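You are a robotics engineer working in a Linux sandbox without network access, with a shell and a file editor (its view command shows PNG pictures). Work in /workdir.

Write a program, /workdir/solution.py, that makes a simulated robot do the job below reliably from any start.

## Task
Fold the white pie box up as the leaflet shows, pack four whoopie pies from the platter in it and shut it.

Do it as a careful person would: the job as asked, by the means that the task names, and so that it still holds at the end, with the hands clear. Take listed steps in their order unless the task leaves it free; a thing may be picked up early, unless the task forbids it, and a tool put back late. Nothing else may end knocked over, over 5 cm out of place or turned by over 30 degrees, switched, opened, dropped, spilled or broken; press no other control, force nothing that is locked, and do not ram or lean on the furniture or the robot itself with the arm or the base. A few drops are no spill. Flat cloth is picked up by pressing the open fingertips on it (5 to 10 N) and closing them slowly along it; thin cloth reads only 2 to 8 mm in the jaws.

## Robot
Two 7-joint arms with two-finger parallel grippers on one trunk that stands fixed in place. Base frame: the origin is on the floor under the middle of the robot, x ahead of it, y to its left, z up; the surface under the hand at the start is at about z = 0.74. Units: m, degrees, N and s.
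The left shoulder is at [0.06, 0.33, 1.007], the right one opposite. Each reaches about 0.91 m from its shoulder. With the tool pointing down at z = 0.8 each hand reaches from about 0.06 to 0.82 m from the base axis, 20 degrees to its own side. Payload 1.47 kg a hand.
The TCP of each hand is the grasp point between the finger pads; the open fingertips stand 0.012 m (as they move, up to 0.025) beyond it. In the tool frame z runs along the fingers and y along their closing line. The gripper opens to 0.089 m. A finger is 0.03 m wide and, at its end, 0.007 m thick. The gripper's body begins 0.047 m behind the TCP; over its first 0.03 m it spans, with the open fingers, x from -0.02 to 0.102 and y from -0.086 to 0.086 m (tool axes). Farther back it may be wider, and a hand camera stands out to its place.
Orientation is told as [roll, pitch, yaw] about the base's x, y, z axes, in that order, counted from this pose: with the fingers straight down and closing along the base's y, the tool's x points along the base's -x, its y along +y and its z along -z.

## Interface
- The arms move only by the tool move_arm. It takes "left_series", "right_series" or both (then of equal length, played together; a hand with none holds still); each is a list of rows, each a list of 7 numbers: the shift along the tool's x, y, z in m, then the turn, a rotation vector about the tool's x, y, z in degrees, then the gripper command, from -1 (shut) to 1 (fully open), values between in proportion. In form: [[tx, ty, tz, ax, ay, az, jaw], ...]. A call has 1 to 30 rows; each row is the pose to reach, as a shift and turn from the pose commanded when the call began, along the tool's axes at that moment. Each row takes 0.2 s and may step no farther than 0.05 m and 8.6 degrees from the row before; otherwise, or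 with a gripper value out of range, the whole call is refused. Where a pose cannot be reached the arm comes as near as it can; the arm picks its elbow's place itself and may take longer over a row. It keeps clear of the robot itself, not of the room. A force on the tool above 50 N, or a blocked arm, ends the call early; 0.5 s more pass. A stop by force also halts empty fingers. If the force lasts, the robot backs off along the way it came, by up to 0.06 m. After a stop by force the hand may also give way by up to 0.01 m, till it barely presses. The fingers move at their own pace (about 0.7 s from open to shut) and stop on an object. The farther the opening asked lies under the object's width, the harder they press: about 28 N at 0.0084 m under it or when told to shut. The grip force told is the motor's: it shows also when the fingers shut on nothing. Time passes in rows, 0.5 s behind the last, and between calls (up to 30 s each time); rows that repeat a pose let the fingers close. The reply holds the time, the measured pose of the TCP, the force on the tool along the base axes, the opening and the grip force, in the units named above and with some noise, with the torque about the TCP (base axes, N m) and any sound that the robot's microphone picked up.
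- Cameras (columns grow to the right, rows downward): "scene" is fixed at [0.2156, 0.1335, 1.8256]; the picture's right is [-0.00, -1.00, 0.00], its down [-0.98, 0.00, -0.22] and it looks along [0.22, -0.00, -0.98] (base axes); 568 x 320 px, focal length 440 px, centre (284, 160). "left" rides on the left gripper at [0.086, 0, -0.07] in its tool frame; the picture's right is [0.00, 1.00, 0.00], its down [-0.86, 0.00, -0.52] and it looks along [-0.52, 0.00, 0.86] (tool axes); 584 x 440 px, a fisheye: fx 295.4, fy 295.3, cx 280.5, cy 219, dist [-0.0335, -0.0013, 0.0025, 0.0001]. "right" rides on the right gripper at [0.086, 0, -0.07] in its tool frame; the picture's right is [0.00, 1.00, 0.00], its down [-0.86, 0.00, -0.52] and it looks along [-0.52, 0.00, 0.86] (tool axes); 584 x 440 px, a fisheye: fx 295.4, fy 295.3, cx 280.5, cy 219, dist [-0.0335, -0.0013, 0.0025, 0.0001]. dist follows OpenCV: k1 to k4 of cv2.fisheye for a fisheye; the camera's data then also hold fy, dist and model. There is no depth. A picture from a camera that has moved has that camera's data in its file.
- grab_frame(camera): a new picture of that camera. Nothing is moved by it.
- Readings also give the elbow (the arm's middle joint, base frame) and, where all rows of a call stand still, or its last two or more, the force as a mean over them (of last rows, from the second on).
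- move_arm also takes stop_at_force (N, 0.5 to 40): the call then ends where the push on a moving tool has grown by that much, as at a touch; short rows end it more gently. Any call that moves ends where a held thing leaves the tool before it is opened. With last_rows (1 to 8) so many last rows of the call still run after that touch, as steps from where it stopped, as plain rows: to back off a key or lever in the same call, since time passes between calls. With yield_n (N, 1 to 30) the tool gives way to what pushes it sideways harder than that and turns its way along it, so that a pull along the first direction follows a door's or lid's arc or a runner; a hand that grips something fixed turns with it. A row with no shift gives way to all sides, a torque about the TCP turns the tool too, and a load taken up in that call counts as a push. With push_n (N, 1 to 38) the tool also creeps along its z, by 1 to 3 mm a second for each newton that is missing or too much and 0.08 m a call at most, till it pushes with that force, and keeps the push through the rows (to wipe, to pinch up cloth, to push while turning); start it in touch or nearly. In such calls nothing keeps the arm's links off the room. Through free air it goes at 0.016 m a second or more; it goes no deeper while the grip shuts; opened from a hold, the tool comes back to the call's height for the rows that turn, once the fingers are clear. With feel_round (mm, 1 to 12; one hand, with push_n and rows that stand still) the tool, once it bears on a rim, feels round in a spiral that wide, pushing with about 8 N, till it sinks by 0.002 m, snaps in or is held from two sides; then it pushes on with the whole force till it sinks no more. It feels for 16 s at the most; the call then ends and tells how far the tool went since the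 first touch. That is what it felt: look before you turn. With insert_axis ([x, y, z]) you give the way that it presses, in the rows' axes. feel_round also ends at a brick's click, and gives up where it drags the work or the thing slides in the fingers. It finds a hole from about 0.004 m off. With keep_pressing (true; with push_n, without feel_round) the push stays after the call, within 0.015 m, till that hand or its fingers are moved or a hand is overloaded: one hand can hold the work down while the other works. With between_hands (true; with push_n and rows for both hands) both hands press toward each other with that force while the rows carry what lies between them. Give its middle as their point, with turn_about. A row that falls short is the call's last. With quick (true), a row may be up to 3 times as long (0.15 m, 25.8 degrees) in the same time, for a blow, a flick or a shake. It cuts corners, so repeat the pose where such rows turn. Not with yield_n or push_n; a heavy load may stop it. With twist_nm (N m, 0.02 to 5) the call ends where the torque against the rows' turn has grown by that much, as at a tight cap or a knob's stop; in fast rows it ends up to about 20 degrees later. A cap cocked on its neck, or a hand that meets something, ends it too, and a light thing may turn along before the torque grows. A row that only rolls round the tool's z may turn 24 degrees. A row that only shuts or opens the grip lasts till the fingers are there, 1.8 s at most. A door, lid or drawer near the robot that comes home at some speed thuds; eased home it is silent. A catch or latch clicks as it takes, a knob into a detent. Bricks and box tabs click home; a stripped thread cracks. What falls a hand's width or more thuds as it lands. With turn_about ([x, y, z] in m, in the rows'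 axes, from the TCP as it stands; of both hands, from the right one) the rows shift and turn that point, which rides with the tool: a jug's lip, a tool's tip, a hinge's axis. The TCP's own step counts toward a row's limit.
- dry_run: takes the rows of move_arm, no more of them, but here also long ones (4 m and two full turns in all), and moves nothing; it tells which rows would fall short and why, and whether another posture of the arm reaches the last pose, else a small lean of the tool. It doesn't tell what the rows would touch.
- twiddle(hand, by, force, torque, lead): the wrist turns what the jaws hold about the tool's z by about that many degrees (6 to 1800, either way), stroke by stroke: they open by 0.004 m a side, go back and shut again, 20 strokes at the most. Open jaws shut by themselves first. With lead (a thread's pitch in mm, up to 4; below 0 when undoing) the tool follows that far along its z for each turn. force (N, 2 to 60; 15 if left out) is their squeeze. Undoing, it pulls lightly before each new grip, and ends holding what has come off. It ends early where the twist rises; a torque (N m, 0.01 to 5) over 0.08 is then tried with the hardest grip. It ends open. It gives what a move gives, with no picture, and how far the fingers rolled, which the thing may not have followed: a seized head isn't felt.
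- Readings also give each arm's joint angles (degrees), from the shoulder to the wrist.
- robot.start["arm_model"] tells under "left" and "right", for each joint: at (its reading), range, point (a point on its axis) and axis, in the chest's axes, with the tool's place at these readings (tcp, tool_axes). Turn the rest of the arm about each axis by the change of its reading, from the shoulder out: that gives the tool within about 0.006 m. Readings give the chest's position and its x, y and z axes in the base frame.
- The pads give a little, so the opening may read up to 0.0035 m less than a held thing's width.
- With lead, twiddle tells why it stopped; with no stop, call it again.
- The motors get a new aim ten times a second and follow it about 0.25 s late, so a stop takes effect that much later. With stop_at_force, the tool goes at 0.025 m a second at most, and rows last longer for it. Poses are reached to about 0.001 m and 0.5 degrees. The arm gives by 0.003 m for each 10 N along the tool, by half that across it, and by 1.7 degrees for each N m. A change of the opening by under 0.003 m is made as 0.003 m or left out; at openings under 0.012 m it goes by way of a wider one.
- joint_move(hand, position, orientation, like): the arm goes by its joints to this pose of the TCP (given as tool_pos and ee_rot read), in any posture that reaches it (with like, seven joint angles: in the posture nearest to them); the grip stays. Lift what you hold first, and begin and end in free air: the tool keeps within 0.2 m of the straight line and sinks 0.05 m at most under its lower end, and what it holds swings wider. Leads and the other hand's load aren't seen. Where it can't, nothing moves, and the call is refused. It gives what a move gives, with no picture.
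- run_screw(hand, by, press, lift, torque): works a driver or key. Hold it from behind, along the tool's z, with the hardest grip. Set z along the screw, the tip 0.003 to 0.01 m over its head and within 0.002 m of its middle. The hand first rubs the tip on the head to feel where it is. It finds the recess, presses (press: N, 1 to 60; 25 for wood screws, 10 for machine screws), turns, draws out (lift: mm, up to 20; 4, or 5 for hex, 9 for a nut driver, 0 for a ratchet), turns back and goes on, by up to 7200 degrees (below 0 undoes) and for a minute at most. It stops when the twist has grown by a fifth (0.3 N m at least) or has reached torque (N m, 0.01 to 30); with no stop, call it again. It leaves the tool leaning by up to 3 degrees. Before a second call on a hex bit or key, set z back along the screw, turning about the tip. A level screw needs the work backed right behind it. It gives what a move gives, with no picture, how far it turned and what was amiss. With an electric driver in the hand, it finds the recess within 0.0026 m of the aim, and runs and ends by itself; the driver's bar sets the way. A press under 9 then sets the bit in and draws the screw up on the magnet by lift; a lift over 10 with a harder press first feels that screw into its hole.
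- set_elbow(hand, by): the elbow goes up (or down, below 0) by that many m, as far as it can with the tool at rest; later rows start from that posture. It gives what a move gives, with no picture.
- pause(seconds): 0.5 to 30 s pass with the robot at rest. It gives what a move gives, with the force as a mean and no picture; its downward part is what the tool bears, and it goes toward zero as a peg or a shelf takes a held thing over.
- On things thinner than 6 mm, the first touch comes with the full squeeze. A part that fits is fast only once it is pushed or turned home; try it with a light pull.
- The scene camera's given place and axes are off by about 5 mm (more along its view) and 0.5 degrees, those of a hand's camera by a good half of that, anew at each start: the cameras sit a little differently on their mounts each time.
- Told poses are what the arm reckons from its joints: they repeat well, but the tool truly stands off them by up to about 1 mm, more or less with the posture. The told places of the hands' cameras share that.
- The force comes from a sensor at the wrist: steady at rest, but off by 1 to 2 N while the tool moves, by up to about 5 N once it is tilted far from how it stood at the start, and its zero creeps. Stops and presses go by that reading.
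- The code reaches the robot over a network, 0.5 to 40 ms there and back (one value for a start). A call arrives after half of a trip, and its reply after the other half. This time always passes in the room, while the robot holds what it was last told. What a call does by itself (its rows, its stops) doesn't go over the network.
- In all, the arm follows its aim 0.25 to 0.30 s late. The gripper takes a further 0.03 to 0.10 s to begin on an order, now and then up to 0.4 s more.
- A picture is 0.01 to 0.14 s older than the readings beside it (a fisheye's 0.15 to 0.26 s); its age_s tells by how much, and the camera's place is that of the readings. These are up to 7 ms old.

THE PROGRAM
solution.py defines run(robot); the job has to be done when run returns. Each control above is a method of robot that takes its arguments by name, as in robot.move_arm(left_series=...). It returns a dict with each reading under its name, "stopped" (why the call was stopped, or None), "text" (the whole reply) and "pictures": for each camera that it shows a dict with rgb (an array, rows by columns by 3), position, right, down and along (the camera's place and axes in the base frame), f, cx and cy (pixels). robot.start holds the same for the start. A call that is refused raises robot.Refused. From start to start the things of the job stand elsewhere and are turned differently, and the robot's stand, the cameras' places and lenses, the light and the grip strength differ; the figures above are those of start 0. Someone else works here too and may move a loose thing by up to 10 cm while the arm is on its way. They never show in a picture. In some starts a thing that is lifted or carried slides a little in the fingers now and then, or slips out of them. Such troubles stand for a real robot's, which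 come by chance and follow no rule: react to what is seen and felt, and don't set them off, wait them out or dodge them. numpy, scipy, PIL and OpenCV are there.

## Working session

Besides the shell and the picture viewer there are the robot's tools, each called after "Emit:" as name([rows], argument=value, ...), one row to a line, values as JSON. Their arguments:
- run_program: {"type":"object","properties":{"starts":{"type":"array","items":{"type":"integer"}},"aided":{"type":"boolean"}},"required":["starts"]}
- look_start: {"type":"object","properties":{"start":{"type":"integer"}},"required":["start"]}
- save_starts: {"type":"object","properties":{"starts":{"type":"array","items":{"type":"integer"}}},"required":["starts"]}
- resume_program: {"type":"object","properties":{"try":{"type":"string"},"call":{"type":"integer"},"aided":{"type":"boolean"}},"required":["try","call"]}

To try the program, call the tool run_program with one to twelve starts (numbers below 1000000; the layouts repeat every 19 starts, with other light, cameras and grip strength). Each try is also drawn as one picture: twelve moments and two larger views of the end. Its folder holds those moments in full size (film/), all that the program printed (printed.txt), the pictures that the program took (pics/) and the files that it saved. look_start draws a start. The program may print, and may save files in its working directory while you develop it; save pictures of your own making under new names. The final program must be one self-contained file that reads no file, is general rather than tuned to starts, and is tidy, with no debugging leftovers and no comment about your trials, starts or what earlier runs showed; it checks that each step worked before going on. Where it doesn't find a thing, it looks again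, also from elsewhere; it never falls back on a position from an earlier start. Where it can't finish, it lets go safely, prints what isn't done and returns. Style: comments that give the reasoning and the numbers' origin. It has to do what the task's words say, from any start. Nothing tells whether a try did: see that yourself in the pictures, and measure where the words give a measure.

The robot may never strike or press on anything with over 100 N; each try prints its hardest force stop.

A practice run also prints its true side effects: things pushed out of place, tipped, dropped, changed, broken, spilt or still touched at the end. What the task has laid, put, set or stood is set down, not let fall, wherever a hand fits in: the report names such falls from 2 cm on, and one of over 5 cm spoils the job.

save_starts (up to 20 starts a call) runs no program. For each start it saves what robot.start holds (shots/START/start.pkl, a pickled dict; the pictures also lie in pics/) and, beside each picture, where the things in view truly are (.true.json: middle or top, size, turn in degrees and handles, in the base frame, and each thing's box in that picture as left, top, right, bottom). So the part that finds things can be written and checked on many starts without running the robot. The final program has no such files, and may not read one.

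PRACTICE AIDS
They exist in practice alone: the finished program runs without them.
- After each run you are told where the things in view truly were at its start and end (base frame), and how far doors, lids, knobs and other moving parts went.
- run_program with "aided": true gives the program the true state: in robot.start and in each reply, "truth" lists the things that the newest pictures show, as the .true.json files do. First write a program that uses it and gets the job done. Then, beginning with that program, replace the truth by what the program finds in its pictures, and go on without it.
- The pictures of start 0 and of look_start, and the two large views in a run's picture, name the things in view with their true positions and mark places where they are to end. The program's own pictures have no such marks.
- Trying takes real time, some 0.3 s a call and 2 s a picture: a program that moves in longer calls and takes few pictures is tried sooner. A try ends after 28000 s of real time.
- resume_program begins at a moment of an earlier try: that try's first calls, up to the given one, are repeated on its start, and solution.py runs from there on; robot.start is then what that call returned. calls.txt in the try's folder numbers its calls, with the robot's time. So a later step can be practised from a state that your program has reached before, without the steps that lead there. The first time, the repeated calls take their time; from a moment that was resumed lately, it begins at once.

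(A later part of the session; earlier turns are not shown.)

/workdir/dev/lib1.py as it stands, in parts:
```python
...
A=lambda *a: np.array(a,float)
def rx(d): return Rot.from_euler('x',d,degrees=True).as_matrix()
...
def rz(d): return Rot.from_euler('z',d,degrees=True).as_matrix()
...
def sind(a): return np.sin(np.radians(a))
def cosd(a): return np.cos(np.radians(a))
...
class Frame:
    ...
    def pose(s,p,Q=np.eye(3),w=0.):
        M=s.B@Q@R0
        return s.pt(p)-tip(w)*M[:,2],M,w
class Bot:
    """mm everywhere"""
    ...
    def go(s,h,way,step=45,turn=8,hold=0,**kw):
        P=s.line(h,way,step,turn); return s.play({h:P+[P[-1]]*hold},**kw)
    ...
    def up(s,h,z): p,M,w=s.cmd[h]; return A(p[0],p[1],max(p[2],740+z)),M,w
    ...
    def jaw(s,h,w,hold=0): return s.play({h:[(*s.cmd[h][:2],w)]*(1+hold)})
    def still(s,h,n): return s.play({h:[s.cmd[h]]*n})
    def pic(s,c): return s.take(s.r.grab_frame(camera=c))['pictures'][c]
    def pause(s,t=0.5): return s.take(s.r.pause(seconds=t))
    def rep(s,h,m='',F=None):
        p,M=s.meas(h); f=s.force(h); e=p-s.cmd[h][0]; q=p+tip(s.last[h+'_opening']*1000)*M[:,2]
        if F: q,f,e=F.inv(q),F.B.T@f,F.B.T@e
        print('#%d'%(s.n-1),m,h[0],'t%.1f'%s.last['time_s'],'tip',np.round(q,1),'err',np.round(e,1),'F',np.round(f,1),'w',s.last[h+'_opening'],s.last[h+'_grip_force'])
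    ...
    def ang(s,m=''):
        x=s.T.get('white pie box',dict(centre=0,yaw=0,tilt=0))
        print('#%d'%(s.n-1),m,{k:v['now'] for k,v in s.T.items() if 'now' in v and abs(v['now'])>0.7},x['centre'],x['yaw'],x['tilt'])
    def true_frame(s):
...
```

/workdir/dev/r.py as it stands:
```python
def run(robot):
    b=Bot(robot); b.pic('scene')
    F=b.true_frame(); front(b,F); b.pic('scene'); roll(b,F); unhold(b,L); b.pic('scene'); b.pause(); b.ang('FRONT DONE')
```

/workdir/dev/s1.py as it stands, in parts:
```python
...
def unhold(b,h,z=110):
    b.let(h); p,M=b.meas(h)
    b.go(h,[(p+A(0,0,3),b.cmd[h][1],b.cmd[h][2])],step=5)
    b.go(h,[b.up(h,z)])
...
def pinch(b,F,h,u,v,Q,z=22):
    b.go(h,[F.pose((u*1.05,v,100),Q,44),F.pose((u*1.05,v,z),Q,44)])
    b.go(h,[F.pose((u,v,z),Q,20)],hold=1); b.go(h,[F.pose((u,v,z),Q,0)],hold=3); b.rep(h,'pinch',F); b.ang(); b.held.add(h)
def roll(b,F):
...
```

```bash
cd /workdir; cat dev/lib1.py; echo ------; cat dev/s1.py; echo ------; cat dev/r0.py; echo -----; cat dev/r.py; ls runs/023_start0 runs/023_start0/pics
```

```text
import numpy as np, re
np.set_printoptions(suppress=True)
from scipy.spatial.transform import Rotation as Rot
R0=np.diag([-1.,1,-1])
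A=lambda *a: np.array(a,float)
def rx(d): return Rot.from_euler('x',d,degrees=True).as_matrix()
def ry(d): return Rot.from_euler('y',d,degrees=True).as_matrix()
def rz(d): return Rot.from_euler('z',d,degrees=True).as_matrix()
def rpy(e): return Rot.from_euler('xyz',e,degrees=True).as_matrix()@R0
def torpy(R): return Rot.from_matrix(R@R0).as_euler('xyz',degrees=True)
def sind(a): return np.sin(np.radians(a))
def cosd(a): return np.cos(np.radians(a))
def tip(w): return 12+np.sqrt(55**2-(w/2-9)**2)-42.04
WMAX=88.9
L,R='left','right'
_log=open('log.txt','w')
def print(*a):
    _log.write(' '.join(str(x) for x in a)+'\n'); _log.flush()
ARM={'left': {'at': [44.04, -10.25, -15.73, 116.06, -2.92, 73.93, -150.67], 'range': [[-175.0, 175.0], [-116.0, 118.0], [-175.0, 175.0], [-3.0, 181.0], [-175.0, 175.0], [-95.0, 178.0], [-175.0, 175.0]], 'point': [[0.06, 0.33, 0.0], [0.06, 0.33, 0.0], [0.0225, 0.3662, 0.2883], [0.0682, 0.3419, 0.2973], [0.3756, 0.1735, 0.2763], [0.3756, 0.1735, 0.2763], [0.4417, 0.1363, 0.1791]], 'axis': [[0.0, 0.0, -1.0], [0.6952, 0.7188, 0.0], [0.1279, -0.1237, -0.9841], [0.4774, 0.8774, -0.0482], [-0.8371, 0.4708, 0.2786], [0.4904, 0.8715, 0.0008], [0.0013, -0.0016, 1.0]], 'slides': [False, False, False, False, False, False, False], 'tcp': [0.4415, 0.1366, 0.0293], 'tool_axes': [[-1.0, 0.0006, 0.0013], [0.0006, 1.0, 0.0016], [-0.0013, 0.0016, -1.0]]}, 'right': {'at': [79.21, -33.35, -48.32, 127.24, -24.88, 77.62, -138.33], 'range': [[-175.0, 175.0], [-116.0, 118.0], [-175.0, 175.0], [-3.0, 181.0], [-175.0, 175.0], [-95.0, 178.0], [-175.0, 175.0]], 'point': [[0.06, -0.33, 0.0], [0.06, -0.33, 0.0], [0.0298, -0.4882, 0.2447], [0.0738, -0.4669, 0.2639], [0.3565, -0.2587, 0.2591], [0.3565, -0.2587, 0.2591], [0.4132, -0.2081, 0.1621]], 'axis': [[0.0, 0.0, 1.0], [-0.9823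, 0.1873, 0.0], [-0.103, -0.5401, 0.8353], [-0.5363, 0.7374, 0.4106], [0.7292, 0.6498, -0.2145], [-0.6654, 0.7465, -0.0003], [0.0001, -0.0002, -1.0]], 'slides': [False, False, False, False, False, False, False], 'tcp': [0.4133, -0.2082, 0.0123], 'tool_axes': [[-1.0, -0.0008, -0.0001], [-0.0008, 1.0, -0.0002], [0.0001, -0.0002, -1.0]]}}
class Frame:
    def __init__(s,x,y,yaw,z=740.): s.o=A(x,y,z); s.yaw=yaw; s.B=rz(yaw)
    def pt(s,p): return s.o+s.B@np.asarray(p,float)
    def inv(s,p): return s.B.T@(np.asarray(p,float)-s.o)
    def pose(s,p,Q=np.eye(3),w=0.):
        M=s.B@Q@R0
        return s.pt(p)-tip(w)*M[:,2],M,w
class Bot:
    """mm everywhere"""
    def __init__(s,robot):
        s.r=robot; s.last=robot.start; s.cmd={}; s.T={}; s.held=set(); s.n=0; s.model=robot.start.get('arm_model') or ARM
        s.take(robot.start)
        for h in (L,R):
            w=robot.start[h+'_opening']*1000
            s.cmd[h]=(*s.meas(h),w if w>4 else 0.)
    def take(s,r):
        s.n+=1
        if 'left_tool_pos' in r: s.last=r
        t=r.get('truth')
        if t:
            t=t['things'] if isinstance(t,dict) else t
            s.pies=[x for x in t if x['name']=='whoopie pie']
            s.T={}
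            for x in t: s.T[x['name'].replace('white pie box ','')]=x
        return r
    def meas(s,h): return np.array(s.last[h+'_tool_pos'])*1000,rpy(s.last[h+'_ee_rot'])
    def force(s,h): return np.array(s.last.get(h+'_mean force',s.last[h+'_wrist_force']))
    def play(s,paths,**kw):
        paths=dict(paths)
        for h in s.held:
            if h not in paths: paths[h]=[s.cmd[h]]
        n=max(len(p) for p in paths.values())
        paths={h:list(p)+[p[-1]]*(n-len(p)) for h,p in paths.items()}
        i=0; again=0
        while i<n:
            a={}
            for h,p in paths.items():
                p0,Q,_=s.cmd[h]
                a[h+'_series']=[[*map(float,Q.T@(q-p0)/1000),*map(float,Rot.from_matrix(Q.T@M).as_rotvec(degrees=True)),float(np.clip(2*w/WMAX-1,-1,1))] for q,M,w in p[i:i+30]]
            r=s.take(s.r.move_arm(**a,**kw))
            for h,p in paths.items(): s.cmd[h]=p[i:i+30][-1]
            extra=[l for l in r['text'].split('\n') if not l.startswith(('left_','right_','time_s','chest','left joints','right joints'))]
            extra=[e[:300] for e in extra if 'as much as was asked' not in e]
            if extra: print('   >>',s.n-1,extra)
            if r['stopped']:
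                for h in paths:
                    p,M=s.meas(h); Q=s.cmd[h][1]
                    s.cmd[h]=(p,Q if np.linalg.norm(Rot.from_matrix(Q.T@M).as_rotvec(degrees=True))<1 else M,s.cmd[h][2])
                k=re.search(r'row (\d+)',r['stopped'])
                if 'held thing' in r['stopped'] and k and again<3: i+=int(k[1])-1; again+=1; print('   RESUME'); continue
                if s.held: print('   HOLD LOST',r['stopped']); s.held=set()
                break
            i+=30
        return r
    def line(s,h,way,step=45,turn=8,start=None):
        p0,Q,w0=start or s.cmd[h]; out=[]
        for p,M,w in way:
            rv=Rot.from_matrix(Q.T@M).as_rotvec()
            n=max(1,int(np.ceil(max(np.linalg.norm(p-p0)/step,np.degrees(np.linalg.norm(rv))/turn)-1e-6)))
            for k in range(1,n+1): out.append((p0+(p-p0)*k/n,Q@Rot.from_rotvec(rv*k/n).as_matrix(),w))
            p0,Q,w0=p,M,w
        return out
    def go(s,h,way,step=45,turn=8,hold=0,**kw):
        P=s.line(h,way,step,turn); return s.play({h:P+[P[-1]]*hold},**kw)
    def both(s,ways,step=45,turn=8,hold=0,**kw):
        P={h:s.line(h,w,step,turn) for h,w in ways.items()}
        n=max(len(p) for p in P.values())+hold
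        return s.play({h:p+[p[-1]]*(n-len(p)) for h,p in P.items()},**kw)
    def off(s,h,d): p,M,w=s.cmd[h]; return p+np.asarray(d,float),M,w
    def up(s,h,z): p,M,w=s.cmd[h]; return A(p[0],p[1],max(p[2],740+z)),M,w
    def rel(s,h,d,**kw): return s.go(h,[s.off(h,d)],**kw)
    def jaw(s,h,w,hold=0): return s.play({h:[(*s.cmd[h][:2],w)]*(1+hold)})
    def still(s,h,n): return s.play({h:[s.cmd[h]]*n})
    def pic(s,c): return s.take(s.r.grab_frame(camera=c))['pictures'][c]
    def pause(s,t=0.5): return s.take(s.r.pause(seconds=t))
    def rep(s,h,m='',F=None):
        p,M=s.meas(h); f=s.force(h); e=p-s.cmd[h][0]; q=p+tip(s.last[h+'_opening']*1000)*M[:,2]
        if F: q,f,e=F.inv(q),F.B.T@f,F.B.T@e
        print('#%d'%(s.n-1),m,h[0],'t%.1f'%s.last['time_s'],'tip',np.round(q,1),'err',np.round(e,1),'F',np.round(f,1),'w',s.last[h+'_opening'],s.last[h+'_grip_force'])
    def joints(s,h): print('    ',h,s.last[h+'_joint angles'])
    def ang(s,m=''):
        x=s.T.get('white pie box',dict(centre=0,yaw=0,tilt=0))
        print('#%d'%(s.n-1),m,{k:v['now'] for k,v in s.T.items() if 'now' in v and abs(v['now'])>0.7},x['centre'],x['yaw'],x['tilt'])
    def true_frame(s):
        P={'front wall':(0,-96.5),'back wall':(0,96.5),'left side':(-91.5,0),'right side':(91.5,0)}
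        c=np.array(s.T['white pie box']['centre'][:2])*1000
        U=[(0,0)];X=[c]
        if sum(k in s.T for k in P)<1: return Frame(*c,s.T['white pie box']['yaw'])
        for k,v in P.items():
            if k in s.T: U.append(v); X.append(np.array(s.T[k]['pivot'][:2])*1000)
        U=np.array(U,float);X=np.array(X); u=U-U.mean(0); x=X-X.mean(0)
        yaw=np.degrees(np.arctan2((u[:,0]*x[:,1]-u[:,1]*x[:,0]).sum(),(u*x).sum()))
        o=X.mean(0)-rz(yaw)[:2,:2]@U.mean(0)
        return Frame(o[0],o[1],yaw)
    def touch(s,h,d,force=2):
        r=s.rel(h,d,step=5,stop_at_force=force); return bool(r['stopped'])
    def give(s,h):
        m=s.model[h]; Rm=np.eye(3); t=np.zeros(3); ax=[];pt=[]
        for a,p,d in zip(np.array(m['axis']),np.array(m['point']),np.radians(np.array(s.last[h+'_joint angles'])-m['at'])):
            a=Rm@a; p=Rm@p+t; ax.append(a); pt.append(p)
            S=Rot.from_rotvec(a*d).as_matrix(); Rm=S@Rm; t=S@(t-p)+p
        J=np.cross(ax,Rm@m['tcp']+t-np.array(pt)).T; z=s.cmd[h][1][:,2]
        return J*(1300/A(1500,1500,1000,1000,1000,800,800))@J.T+0.16*np.eye(3)+0.08*np.outer(z,z)
    def press(s,h,n):
        p,M,w=s.cmd[h]; C=s.give(h); f0=s.force(h)
        G=lambda f=(0,0,0): (p+C@(A(0,0,-n)+f),M,w)
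        s.go(h,[G()],step=4); s.rep(h,'press'); s.held.add(h)
        return G
    def let(s,h):
        s.held.discard(h)
    def spin(s,h,by):
        p,M,w=s.cmd[h]; n=int(np.ceil(abs(by)/22))
        return s.play({h:[(p,M@rz(-by*k/n),w) for k in range(1,n+1)]}) if abs(by)<175 else (s.spin(h,by/2),s.spin(h,by/2))
------
HOLD={L:rx(-35),R:rx(35)}
UP=A(0,0,1)
def other(h): return R if h==L else L
def hold(b,F,h,u,v,n=22,Q=None):
    Q=HOLD[h] if Q is None else Q
    b.go(h,[b.up(h,110),F.pose((u,v,90),Q),F.pose((u,v,11),Q)],hold=1)
    b.touch(h,(0,0,-15)); return b.press(h,n)
def unhold(b,h,z=110):
    b.let(h); p,M=b.meas(h)
    b.go(h,[(p+A(0,0,3),b.cmd[h][1],b.cmd[h][2])],step=5)
    b.go(h,[b.up(h,z)])
def drag(b,F,G):
    pt={L:(0,210),R:(0,-125)}
    b.both({h:[b.up(h,110),F.pose((*pt[h],90)),F.pose((*pt[h],12))] for h in pt},hold=1)
    z={}
    for h in (L,R):
        b.touch(h,(0,0,-15)); z[h]=b.cmd[h][0][2]-740-tip(0); b.rep(h,'touch',F)
    C={h:b.give(h) for h in pt}
    n=int(max(np.linalg.norm(G.o-F.o)/10,abs(G.yaw-F.yaw)/2))+1
    H=[Frame(*(F.o+(G.o-F.o)*k/n)[:2],F.yaw+(G.yaw-F.yaw)*k/n) for k in range(0,n+1)]
    path={}
    for h in pt:
        d=G.pt((*pt[h],0))-F.pt((*pt[h],0)); d/=np.linalg.norm(d)+1
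        path[h]=[shift(K.pose((*pt[h],z[h])),C[h]@(A(0,0,-8)+2.6*d*(K is not H[0]))) for K in H+[G]]+[G.pose((*pt[h],z[h]+2))]
    b.play(path)
    b.both({L:[b.up(L,150)],R:[b.up(R,150)]})
def shift(pose,d): return pose[0]+d,pose[1],pose[2]
def about(axis,d): return Rot.from_rotvec(np.asarray(axis,float)*d,degrees=True).as_matrix()
class Lift:
    """lat: unit vector from the finger that starts the lift to the one that takes over"""
    def __init__(s,b,F,h,crease,out,lat,Q,length,T,N,at,n=24):
        s.b,s.F,s.h,s.g,s.Q,s.len,s.T,s.N=b,F,h,other(h),Q,length,T,N
        s.c=A(*crease,0); s.o=A(*out,0); s.t=A(*lat,0); s.ow=F.B@s.o; s.ds=0; s.z0=0
        b.go(h,[b.up(h,110),s.P(length+9,90,5,0),s.P(length+9,9,5,0)],hold=1)
        b.touch(h,(0,0,-15)); s.z0=b.cmd[h][0][2]-740-tip(40); b.rep(h,'table',F); s.f0=b.force(h); s.C=b.give(h)
        s.G=hold(b,F,s.g,*at,n)
    def P(s,d,z,yaw=0,roll=0,w=40):
        """d: foremost corner out from the crease, z: lowest corner over the table"""
        K=about(np.cross(s.t,s.o),yaw)@about(np.cross(UP,s.t),roll)
        e=w/2+7; corners=np.array([K@(s.t*e*k-s.o*15) for k in (-1,1)])
        p=s.c+s.o*(d+s.ds-(corners@s.o).min())+UP*(z+s.z0-corners[:,2].min())
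        return s.F.pose(p,K@s.Q,w)
    def play(s,rows):
        """rows: out, up, push in, push up[, yaw, roll, opening]"""
        f=[-s.ow*r[2]+UP*r[3] for r in rows]
        s.b.play({s.h:[shift(s.P(*r[:2],*(r[4:] or (0,0,0))),s.C@k) for r,k in zip(rows,f)],s.g:[s.G(-k*A(.75,.75,0)) for k in f]})
        s.b.rep(s.h,'lift',s.F); s.b.ang()
        return (s.b.force(s.h)-s.f0)@s.ow
    def stroke(s,top=88):
        l,N,T=s.len,s.N,s.T; gap=7
        s.play([(l+4,0,0,-2,5,0)]+[(l,0,N*k,-2.5,5,0) for k in (0,.3,.65,1,1)])
        s.ds+=s.F.B.T@(s.b.meas(s.h)[0]-s.P(l,0,5,0)[0])@s.o; print('   ds',s.ds)
        t=lambda a: T*np.interp(a,[0,14,60,90],[0,1,.75,.65])
        a0=np.degrees(gap/l)
        rows=[(l,0,N,t(a0*k)-1,5,8*k) for k in (.1,.25,.45,.65,.85,1)]
        rows+=[(l,0,N*.9,t(a0)-1,y,8) for y in (3,1,-1,-3,-5)]
        for a in np.r_[np.linspace(a0,30,int(l/10))[1:],np.arange(36,top+1,6.5)]:
            n=min(N*.9,1.25*t(a)/sind(a))
            rows.append((l*cosd(a),l*sind(a)-np.interp(a,[25,88],[gap,gap+7]),n,max(-1,(t(a)-n*sind(a))/cosd(a)),-5,8))
        n=s.play(rows+rows[-1:])
        s.play([(l*cosd(a)+e,l*sind(a)-14,0,0,-5,8) for a,e in ((80,0),(70,0),(60,0),(50,1),(42,4),(38,8))])
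        return n
def side(b,F,h,sg):
    K=Lift(b,F,h,(sg*91.5,0),(sg,0),(0,sg),np.eye(3),50.5,5.6,12,(-sg*10,-sg*15))
    n=K.stroke(); print('   n',n)
    K.play([(50,22,0,0,-2,4,0),(50,24,0,0)])
    rows=[(36,25,0,0),(26,30,2,0),(15,34,3,0),(5,34,4,0),(-5,34,4,0),(-13,34,4,-1),(-21,34,4,-2),(-28,33,4,-3),(-33,31,4,-3),(-36,29,4,-4)]
    K.play(rows+rows[-1:]*20)
    K.play([(s,z,0,0) for s,z in ((-33,32),(-28,38),(-15,46),(0,53),(10,60),(10,90))])
def ear(b,F,h,su,sv):
    P=lambda u,v,z=22: F.pose((su*u,sv*v,z))
    b.go(h,[b.up(h,110),P(130,128,90),P(130,128)])
    b.go(h,[P(78,128),P(55,115),P(57,69)],step=12,hold=15); b.rep(h,'ear',F); b.ang()
    b.go(h,[P(55,110),P(55,112,90)],step=20,hold=1); b.ang('released')
def front(b,F):
    h=R
    b.go(h,[b.up(h,110),F.pose((0,-215,100))]); b.spin(h,-90); b.joints(h)
    K=Lift(b,F,h,(0,-96.5),(0,-1),(-1,0),rz(-90),108,2.6,8,(0,0),22)
    print('n',K.stroke())
    b.go(h,[F.pose((0,-225,110),rz(-90),48)]); b.spin(h,90)
    b.ang('FRONT LIFTED')
    unhold(b,L); b.jaw(L,44); b.spin(L,90); b.pic('scene'); b.pause(); b.ang('READY')
def pinch(b,F,h,u,v,Q,z=22):
    b.go(h,[F.pose((u*1.05,v,100),Q,44),F.pose((u*1.05,v,z),Q,44)])
    b.go(h,[F.pose((u,v,z),Q,20)],hold=1); b.go(h,[F.pose((u,v,z),Q,0)],hold=3); b.rep(h,'pinch',F); b.ang(); b.held.add(h)
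def roll(b,F):
    h=R
    def P(v,z,tilt,w,lead=0):
        y=A(0,cosd(tilt),sind(tilt))
        return F.pose(A(0,v,z)-y*(w/2+lead),rx(tilt),w)
    pinch(b,F,L,91.5,35,rx(-30)@rz(90))
    b.go(h,[P(-200,110,30,48,7),P(-195,50,30,48,7)])
    way=[P(-96.5-90*cosd(a),90*sind(a),30,48,7) for a in (35,45,55,65,75,85,90)]
    b.go(h,way,step=16,hold=1); b.rep(h,'90',F); b.ang()
    for k in (20,40,60):
        b.go(h,[P(-96.5+39*sind(k),52.7+39*cosd(k),30,48,7)],step=8,hold=1); b.rep(h,'b%d'%k,F); b.ang()
    b.go(h,[P(-60,64,30,48),P(-57,54,30,48)],step=8,hold=1); b.rep(h,'b90',F); b.ang()
    b.pic('right'); b.pic('scene')
    for k,tilt in ((110,24),(130,18),(145,12),(160,6),(170,3),(178,0)):
        v=-89.5+34*sind(k)-1.5*cosd(k); z=52.7+34*cosd(k)+1.5*sind(k)
        b.go(h,[P(v,z,tilt,(v+98)/cosd(tilt))],step=8,hold=2); b.rep(h,'b%d'%k,F); b.ang()
    b.pic('right'); b.pic('scene')
    b.jaw(h,40,2); b.ang('open'); b.go(h,[b.up(h,130)],hold=2); b.ang('ROLLED')
------
def run(robot):
    b=Bot(robot)
    b.pic('scene')
    F=b.true_frame(); print(F.o,F.yaw)
    G=Frame(430,260,0)
    drag(b,F,G); b.pic('scene'); F=b.true_frame(); print(F.o,F.yaw); b.joints(L); b.joints(R)
    b.go(L,[F.pose((10,100,120))])
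    side(b,F,R,-1); b.joints(R)
    b.go(R,[F.pose((-80,-120,110))])
    unhold(b,L); b.go(L,[F.pose((100,60,130))])
    b.pic('scene'); F=b.true_frame(); print(F.o,F.yaw)
    side(b,F,L,1); b.joints(L)
    b.go(L,[F.pose((80,60,110))])
    unhold(b,R); b.go(R,[F.pose((-100,-130,130))])
    b.pic('scene'); F=b.true_frame(); print(F.o,F.yaw); b.ang('SIDES DONE')
    hold(b,F,L,0,20,17)
    ear(b,F,R,-1,-1); ear(b,F,R,1,-1)
    unhold(b,L); b.pic('scene'); b.pause(); b.ang('EARS DONE')
    F=b.true_frame(); front(b,F); F=b.true_frame(); roll(b,F); b.pic('left'); b.jaw(L,40); unhold(b,L); b.pic('scene'); b.pause(); b.ang('FRONT DONE')
-----
def run(robot):
    b=Bot(robot); b.pic('scene')
    F=b.true_frame(); front(b,F); b.pic('scene'); roll(b,F); unhold(b,L); b.pic('scene'); b.pause(); b.ang('FRONT DONE')
runs/023_start0:
calls.txt
film
film.png
log.txt
pics
printed.txt
solution.py

runs/023_start0/pics:
000_left.json
000_left.png
000_right.json
000_right.png
000_scene.json
000_scene.png
001_scene.json
001_scene.png
008_scene.json
008_scene.png
029_scene.json
029_scene.png
049_scene.json
049_scene.png
065_scene.json
065_scene.png
087_scene.json
087_scene.png
099_right.json
099_right.png
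101_scene.json
101_scene.png
111_right.json
111_right.png
112_scene.json
112_scene.png
115_left.json
115_left.png
119_scene.json
119_scene.png
```

```bash
cd /workdir; tail -60 runs/023_start0/log.txt | cut -c1-260; cat mont.py; cat last.sh; python mont.py /tmp/m.png 2 runs/023_start0/pics/099_right.png runs/023_start0/pics/111_right.png runs/023_start0/pics/115_left.png runs/023_start0/pics/119_scene.png
```

```text
#33  {'right side': 44.5, 'left side': 80.8, 'left front ear': -3.4} [0.433, 0.26, 0.741] -1.0 0
#34 lift l t67.1 tip [71.2 -0.8 30.3] err [ 4.1 -1.   3.5] F [9.3 0.3 4.5] w 0.0 22.1
#34  {'right side': 142.9, 'left side': 80.8, 'right front ear': -18.3, 'right back ear': -18.3, 'left front ear': -3.4, 'left back ear': -3.3} [0.433, 0.26, 0.741] -1.0 0
#35 lift l t68.8 tip [115.4  -0.5  91. ] err [-0.4 -0.6 -0.2] F [0.4 0.6 0.1] w 0.0 22.8
#35  {'right side': 81.2, 'left side': 80.8, 'left front ear': -3.4, 'right front ear': -5.2, 'right back ear': -5.2, 'left back ear': -3.3} [0.433, 0.26, 0.741] -1.0 0
     left [121.1, -40.9, -103.3, 117.4, -47.0, 61.3, -139.6]
[432.8 259.6 740. ] -1.0698482875637694
#40 SIDES DONE {'right side': 81.2, 'right back ear': -5.2, 'left front ear': -3.4, 'left side': 80.8, 'right front ear': -5.2, 'left back ear': -3.3} [0.433, 0.26, 0.742] -1.0 0
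#43 press l t78.7 tip [433.1 278.3 744.8] err [ 2.6 -0.3  5.5] F [ 1.8  1.8 14.2] w 0.0 22.8
#45 ear r t86.2 tip [-56.6 -68.9  22.5] err [0.3 0.1 0.5] F [ 0.3 -0.3  0.2] w 0.0 22.8
#45  {'left front ear': 143.5, 'left side': 78.2, 'right side': 81.2, 'left back ear': -3.3, 'right back ear': -5.2, 'right front ear': -5.2} [0.433, 0.26, 0.741] -1.0 0
#46 released {'left front ear': 80.5, 'right side': 81.2, 'left side': 76.5, 'right back ear': -5.2, 'left back ear': -3.3, 'right front ear': -5.2} [0.433, 0.26, 0.741] -1.0 0
#48 ear r t97.9 tip [ 57.6 -68.9  22.5] err [0.6 0.2 0.5] F [-0.4 -0.4  0.2] w 0.0 22.8
#48  {'right front ear': 145.1, 'right side': 77.5, 'left side': 76.5, 'left front ear': 80.5, 'left back ear': -3.3, 'right back ear': -5.2} [0.433, 0.26, 0.741] -1.0 0
#49 released {'right front ear': 82.1, 'left side': 76.5, 'right side': 76.8, 'left back ear': -3.3, 'right back ear': -5.2, 'left front ear': 80.5} [0.433, 0.26, 0.741] -1.0 0
#53 EARS DONE {'right front ear': 82.1, 'left side': 76.5, 'right side': 76.8, 'left front ear': 80.5, 'left back ear': -3.3, 'right back ear': -5.2} [0.433, 0.26, 0.742] -1.0 0
     right [47.4, 17.5, -2.1, 112.2, 0.7, 50.5, -43.9]
#57 table r t108.5 tip [   0.4 -230.     0.4] err [0. 0. 0.] F [ 0.1 -0.3  0.7] w 0.0402 0.0
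#60 press l t112.2 tip [432.7 259.3 744.1] err [ 3.1 -0.8  6.5] F [ 2.6  0.4 16.1] w 0.0 22.8
#61 lift r t113.9 tip [  -0.8 -220.4    0.5] err [ 0.6 -3.6 -0.3] F [ 1.1 -4.2  1.6] w 0.0402 0.5
#61  {'left side': 76.5, 'right side': 76.8, 'right front ear': 82.1, 'left front ear': 80.5, 'left back ear': -3.3, 'right back ear': -5.2} [0.433, 0.26, 0.741] -1.0 0
   ds -1.5431358090067495
#62 lift r t120.5 tip [  -0.6 -115.2   97.8] err [-0.1 -0.4 -0.2] F [-1.  -1.7  0.5] w 0.0402 0.8
#62  {'inner wall': 6.5, 'wall top': 7.4, 'front wall': 84.4, 'left side': 76.5, 'right side': 76.8, 'left front ear': 88.0, 'right front ear': 88.0, 'left back ear': -3.3, 'right back ear': -5.2} [0.433, 0.26, 0.741] -1.0 0
#63 lift r t122.2 tip [  -0.6 -205.8   56.1] err [-0.6 -0.4 -0.5] F [ 0.1  0.  -0.3] w 0.0402 0.1
#63  {'inner wall': 1.4, 'wall top': 1.4, 'left side': 76.5, 'right side': 76.8, 'front wall': 39.5, 'right front ear': 82.1, 'left front ear': 80.5, 'left back ear': -3.3, 'right back ear': -5.2} [0.433, 0.26, 0.741] -1.0 0
n 1.4201426232071863
#65 FRONT LIFTED {'left side': 76.5, 'right side': 76.8, 'inner wall': 1.4, 'wall top': 1.4, 'front wall': 39.5, 'right front ear': 82.1, 'left front ear': 80.5, 'left back ear': -3.3, 'right back ear': -5.2} [0.433, 0.26, 0.741] -1.0 0
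#71 READY {'inner wall': 1.4, 'right side': 76.8, 'wall top': 1.4, 'left side': 76.5, 'right front ear': 82.1, 'left front ear': 80.5, 'front wall': 39.4, 'left back ear': -3.3, 'right back ear': -5.2} [0.432, 0.26, 0.742] -1.0 0
#74 pinch l t134.4 tip [91.5 36.4 21.9] err [-0.1  1.4  0.1] F [0.4 1.7 1. ] w 0.0027 25.3
#74  {'right side': 89.8, 'right back ear': -5.2, 'inner wall': 1.3, 'wall top': 1.3, 'right front ear': 86.0, 'front wall': 38.2, 'left front ear': 80.4, 'left side': 76.5} [0.433, 0.259, 0.742] 0.0 0
#76 90 r t139.5 tip [  -0.3 -123.8   74.5] err [-0.4 -0.4  0.1] F [-0.4 -1.8 -0.6] w 0.0476 0.2
#76  {'inner wall': 3.6, 'right side': 89.8, 'wall top': 4.5, 'right back ear': -5.2, 'front wall': 88.2, 'left front ear': 89.1, 'right front ear': 89.5, 'left side': 76.4} [0.433, 0.259, 0.742] -1.0 0
#77 b20 r t140.6 tip [   0.1 -111.4   74.1] err [-0.  -1.4  0.3] F [-1.1 -3.3 -0.4] w 0.0476 0.0
#77  {'inner wall': 7.6, 'wall top': 9.2, 'right side': 89.9, 'front wall': 90.5, 'right back ear': -5.2, 'left front ear': 91.6, 'right front ear': 90.1, 'left side': 76.4} [0.433, 0.26, 0.742] -1.0 0
#78 b40 r t141.7 tip [  0.9 -98.1  70.3] err [0.8 0.1 3. ] F [-1.4 -3.5  3.3] w 0.0488 0.3
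#78  {'inner wall': 12.5, 'wall top': 16.6, 'right side': 89.9, 'front wall': 90.6, 'right back ear': -5.2, 'right front ear': 90.2, 'left front ear': 92.9, 'left side': 76.4} [0.433, 0.261, 0.742] -1.0 0
#79 b60 r t142.8 tip [  1.9 -89.1  61.7] err [1.8 0.4 4.7] F [-0.1 -2.7  5.1] w 0.0495 1.5
#79  {'inner wall': 12.6, 'wall top': 26.8, 'right side': 89.9, 'front wall': 90.6, 'right back ear': -5.2, 'right front ear': 90.3, 'left front ear': 94.7, 'left side': 76.5} [0.433, 0.261, 0.742] -1.0 0
#80 b90 r t144.3 tip [  2.8 -77.9  49.6] err [2.6 0.1 7.1] F [-0.9 -5.3  9.2] w 0.0515 4.4
#80  {'wall top': 42.7, 'inner wall': 12.2, 'front wall': 90.6, 'right side': 89.8, 'right front ear': 92.9, 'right back ear': -5.2, 'left front ear': 99.0, 'left side': 77.9} [0.433, 0.261, 0.742] -1.0 0
#83 b110 r t145.5 tip [  3.5 -77.9  42.7] err [ 3.3 -0.2  8.9] F [-0.6 -7.1 11.8] w 0.0484 6.0
#83  {'wall top': 52.3, 'inner wall': 11.8, 'front wall': 90.7, 'right side': 89.8, 'right front ear': 96.0, 'right back ear': -5.2, 'left front ear': 101.9, 'left side': 79.4} [0.433, 0.261, 0.742] -1.0 0
#84 b130 r t147.1 tip [  3.7 -81.4  34.7] err [ 3.5 -1.1  8.1] F [-0.7 -6.5 10.6] w 0.0417 6.7
#84  {'wall top': 46.5, 'inner wall': 8.6, 'front wall': 90.7, 'right side': 89.8, 'right front ear': 95.4, 'right back ear': -5.2, 'left front ear': 97.9, 'left side': 79.9} [0.433, 0.262, 0.742] -1.0 0
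#85 b145 r t148.2 tip [  3.5 -83.8  31.9] err [ 3.2 -0.3  9. ] F [-0.6 -6.6 11.9] w 0.0351 9.0
#85  {'wall top': 47.8, 'inner wall': 18.0, 'front wall': 90.7, 'right side': 89.8, 'right front ear': 95.2, 'left front ear': 97.8, 'right back ear': -5.2, 'left side': 80.7} [0.433, 0.262, 0.742] -1.0 0
   >> 86 ['stopped in row 3 (right hand): the held thing left the tool; the commanded pose is now the measured one']
   RESUME
#87 b160 r t150.4 tip [  3.7 -85.4  30.7] err [ 3.5  1.7 10.1] F [-0.4 -5.6 15.9] w 0.0324 17.4
#87  {'wall top': 58.5, 'inner wall': 13.3, 'front wall': 90.8, 'right side': 89.7, 'right front ear': 98.0, 'left front ear': 98.3, 'right back ear': -5.2, 'left side': 82.9} [0.433, 0.263, 0.742] -1.0 0
#88 b170 r t151.5 tip [  3.7 -86.6  30.1] err [ 3.5  3.2 10.5] F [ 0.9 -2.8 15.8] w 0.0328 17.0
#88  {'wall top': 62.6, 'inner wall': 12.3, 'front wall': 90.8, 'right side': 89.7, 'right front ear': 98.4, 'left front ear': 98.6, 'right back ear': -5.2, 'left side': 83.8} [0.433, 0.262, 0.742] -1.0 0
   >> 89 ['stopped in row 3 (right hand): the held thing left the tool; the commanded pose is now the measured one']
   RESUME
#90 b178 r t153.5 tip [  3.5 -88.   30.2] err [ 3.2  4.2 11.1] F [ 1.2  1.3 14.6] w 0.0328 17.9
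#90  {'wall top': 66.6, 'inner wall': 11.1, 'front wall': 90.0, 'right side': 89.8, 'right front ear': 89.6, 'left front ear': 97.5, 'right back ear': -5.2, 'left side': 84.5} [0.433, 0.262, 0.742] -1.0 0
#93 open {'wall top': 58.7, 'inner wall': 9.9, 'front wall': 90.5, 'right side': 89.8, 'right front ear': 90.1, 'right back ear': -5.2, 'left front ear': 96.7, 'left side': 83.9} [0.433, 0.26, 0.742] -1.0 0
#94 ROLLED {'right side': 89.8, 'inner wall': 6.0, 'right back ear': -5.2, 'wall top': 34.2, 'front wall': 51.5, 'left front ear': 80.5, 'right front ear': 87.2, 'left side': 81.0} [0.433, 0.259, 0.742] -1.0 0
#100 FRONT DONE {'inner wall': 6.0, 'wall top': 34.2, 'right side': 81.5, 'front wall': 51.5, 'right back ear': -5.2, 'left front ear': 80.5, 'right front ear': 82.2, 'left side': 81.0, 'left back ear': -3.3} [0.433, 0.259, 0.742] -1.0 0
import sys,glob
from PIL import Image,ImageDraw
def mont(fs,out,cols=3,rot=True,scale=1.0):
    ims=[Image.open(f).convert('RGB') for f in fs]
    ims=[im.rotate(180) if (rot and 'scene' not in f and 'film' not in f) else im for im,f in zip(ims,fs)]
    ims=[im.resize((int(im.width*scale),int(im.height*scale)),Image.LANCZOS) for im in ims]
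    W=max(i.width for i in ims);H=max(i.height for i in ims)
    M=Image.new('RGB',(W*cols,H*((len(ims)+cols-1)//cols)))
    for i,(im,f) in enumerate(zip(ims,fs)):
        ImageDraw.Draw(im).text((3,3),f.split('/')[-1],fill=(255,255,0))
        M.paste(im,((i%cols)*W,(i//cols)*H))
    M.save(out)
if __name__=='__main__':
    mont(sys.argv[3:],sys.argv[1],int(sys.argv[2]))
#!/bin/bash
d=$(ls -d runs/* | tail -1); echo $d; cat $d/log.txt $d/printed.txt | sed -e "s/left /l/g; s/right /r/g; s/front ear/FE/g; s/back ear/BE/g; s/lid wing/W/g; s/'//g; s/  */ /g" | cut -c1-${1:-260}; date
```

View /tmp/m.png

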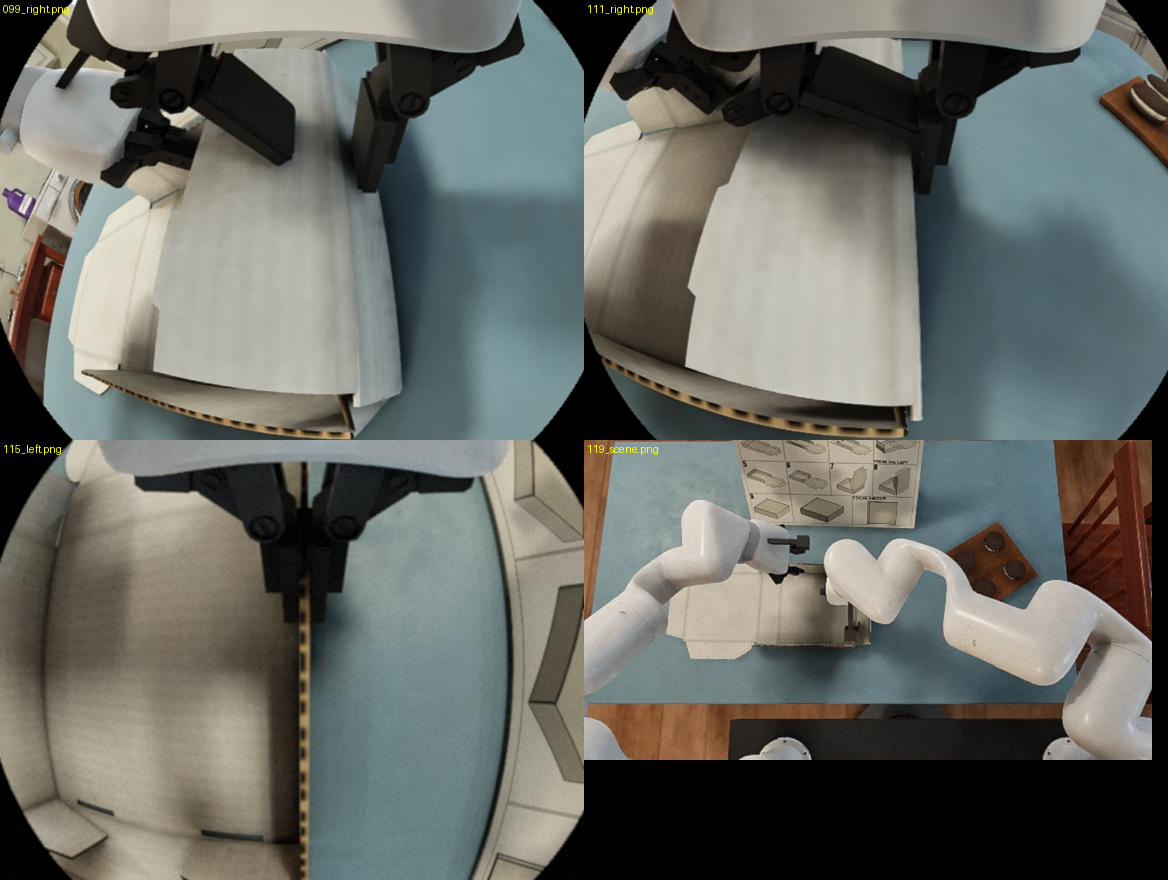

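View /workdir/runs/023_start0/film.png

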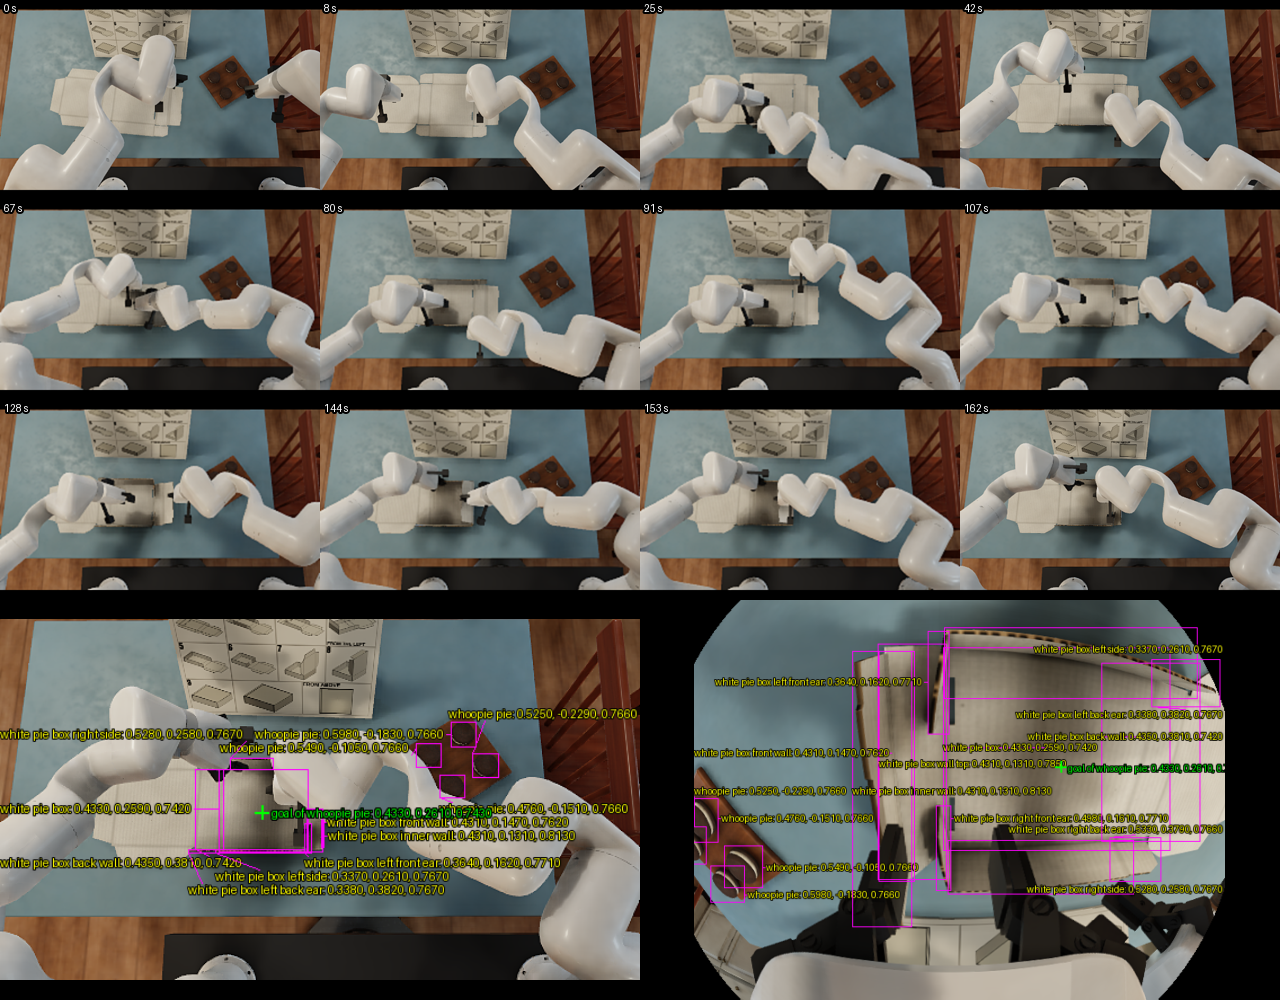

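```bash
cd /workdir; python - <<'E'
s=open('dev/s1.py').read()
i=s.index('def roll(b,F):')
s=s[:i]+'''def roll(b,F):
    h=R
    def surf(k,r):
        n=A(0,-cosd(k),sind(k)); d=A(0,sind(k),cosd(k))
        if k<=90: return A(0,-96.5,52.7)+d*(r+7)+1.5*n,n
        return A(0,-89.5,52.7)+d*r+1.5*n,n
    Y=lambda t: A(0,cosd(t),sind(t))
    def shut(p,n,t): return F.pose(p+n*7*abs(Y(t)@n),rx(t),0)
    def P(p,t,w): return F.pose(p-Y(t)*w/2,rx(t),w)
    pinch(b,F,L,91.5,35,rx(-30)@rz(90))
    b.go(h,[F.pose((0,-205,110),rx(30),0),F.pose((0,-200,48),rx(30),0)])
    way=[shut(A(0,-96.5-92*cosd(a),92*sind(a)),A(0,-sind(a),-cosd(a)),30) for a in (35,45,55,65,75,85)]
    b.go(h,way,step=16)
    for k in (0,20,40,60,75,90,100,110):
        b.go(h,[shut(*surf(k,36),30)],step=8,hold=1); b.rep(h,'b%d'%k,F); b.ang()
    b.still(h,10); b.pic('right')
    b.go(h,[shut(*surf(k,38),t) for k,t in ((90,33),(70,37),(55,41),(40,45))],step=8,hold=1); b.rep(h,'back',F); b.ang()
    p=surf(40,38)[0]
    b.go(h,[P(p,45,w) for w in (10,20,30,40,50,60)],hold=2); b.rep(h,'opened',F); b.ang()
    for k,t in ((60,42),(75,37),(90,30),(105,26),(120,22),(135,17),(150,11),(160,7),(170,3),(180,0)):
        p=surf(k,38)[0]
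        b.go(h,[P(p,t,max((p[1]+98)/cosd(t),55*(k<90)))],step=6,hold=2); b.rep(h,'b%d'%k,F); b.ang()
        if k in (120,160): b.pic('right')
    b.jaw(h,0,3); b.rep(h,'shut',F); b.ang()
    b.pic('right'); b.pic('scene')
    b.jaw(h,40,2); b.ang('open'); b.go(h,[b.up(h,130)],hold=2); b.ang('ROLLED')
'''
open('dev/s1.py','w').write(s)
open('dev/r.py','w').write('''def run(robot):
    b=Bot(robot); b.pic('scene')
    F=b.true_frame(); roll(b,F); b.jaw(L,40); unhold(b,L); b.pic('scene'); b.pic('right'); b.pause(); b.ang('FRONT DONE')
''')
E
cat dev/lib1.py dev/s1.py dev/r.py > solution.py
```

```text
(no output)
```

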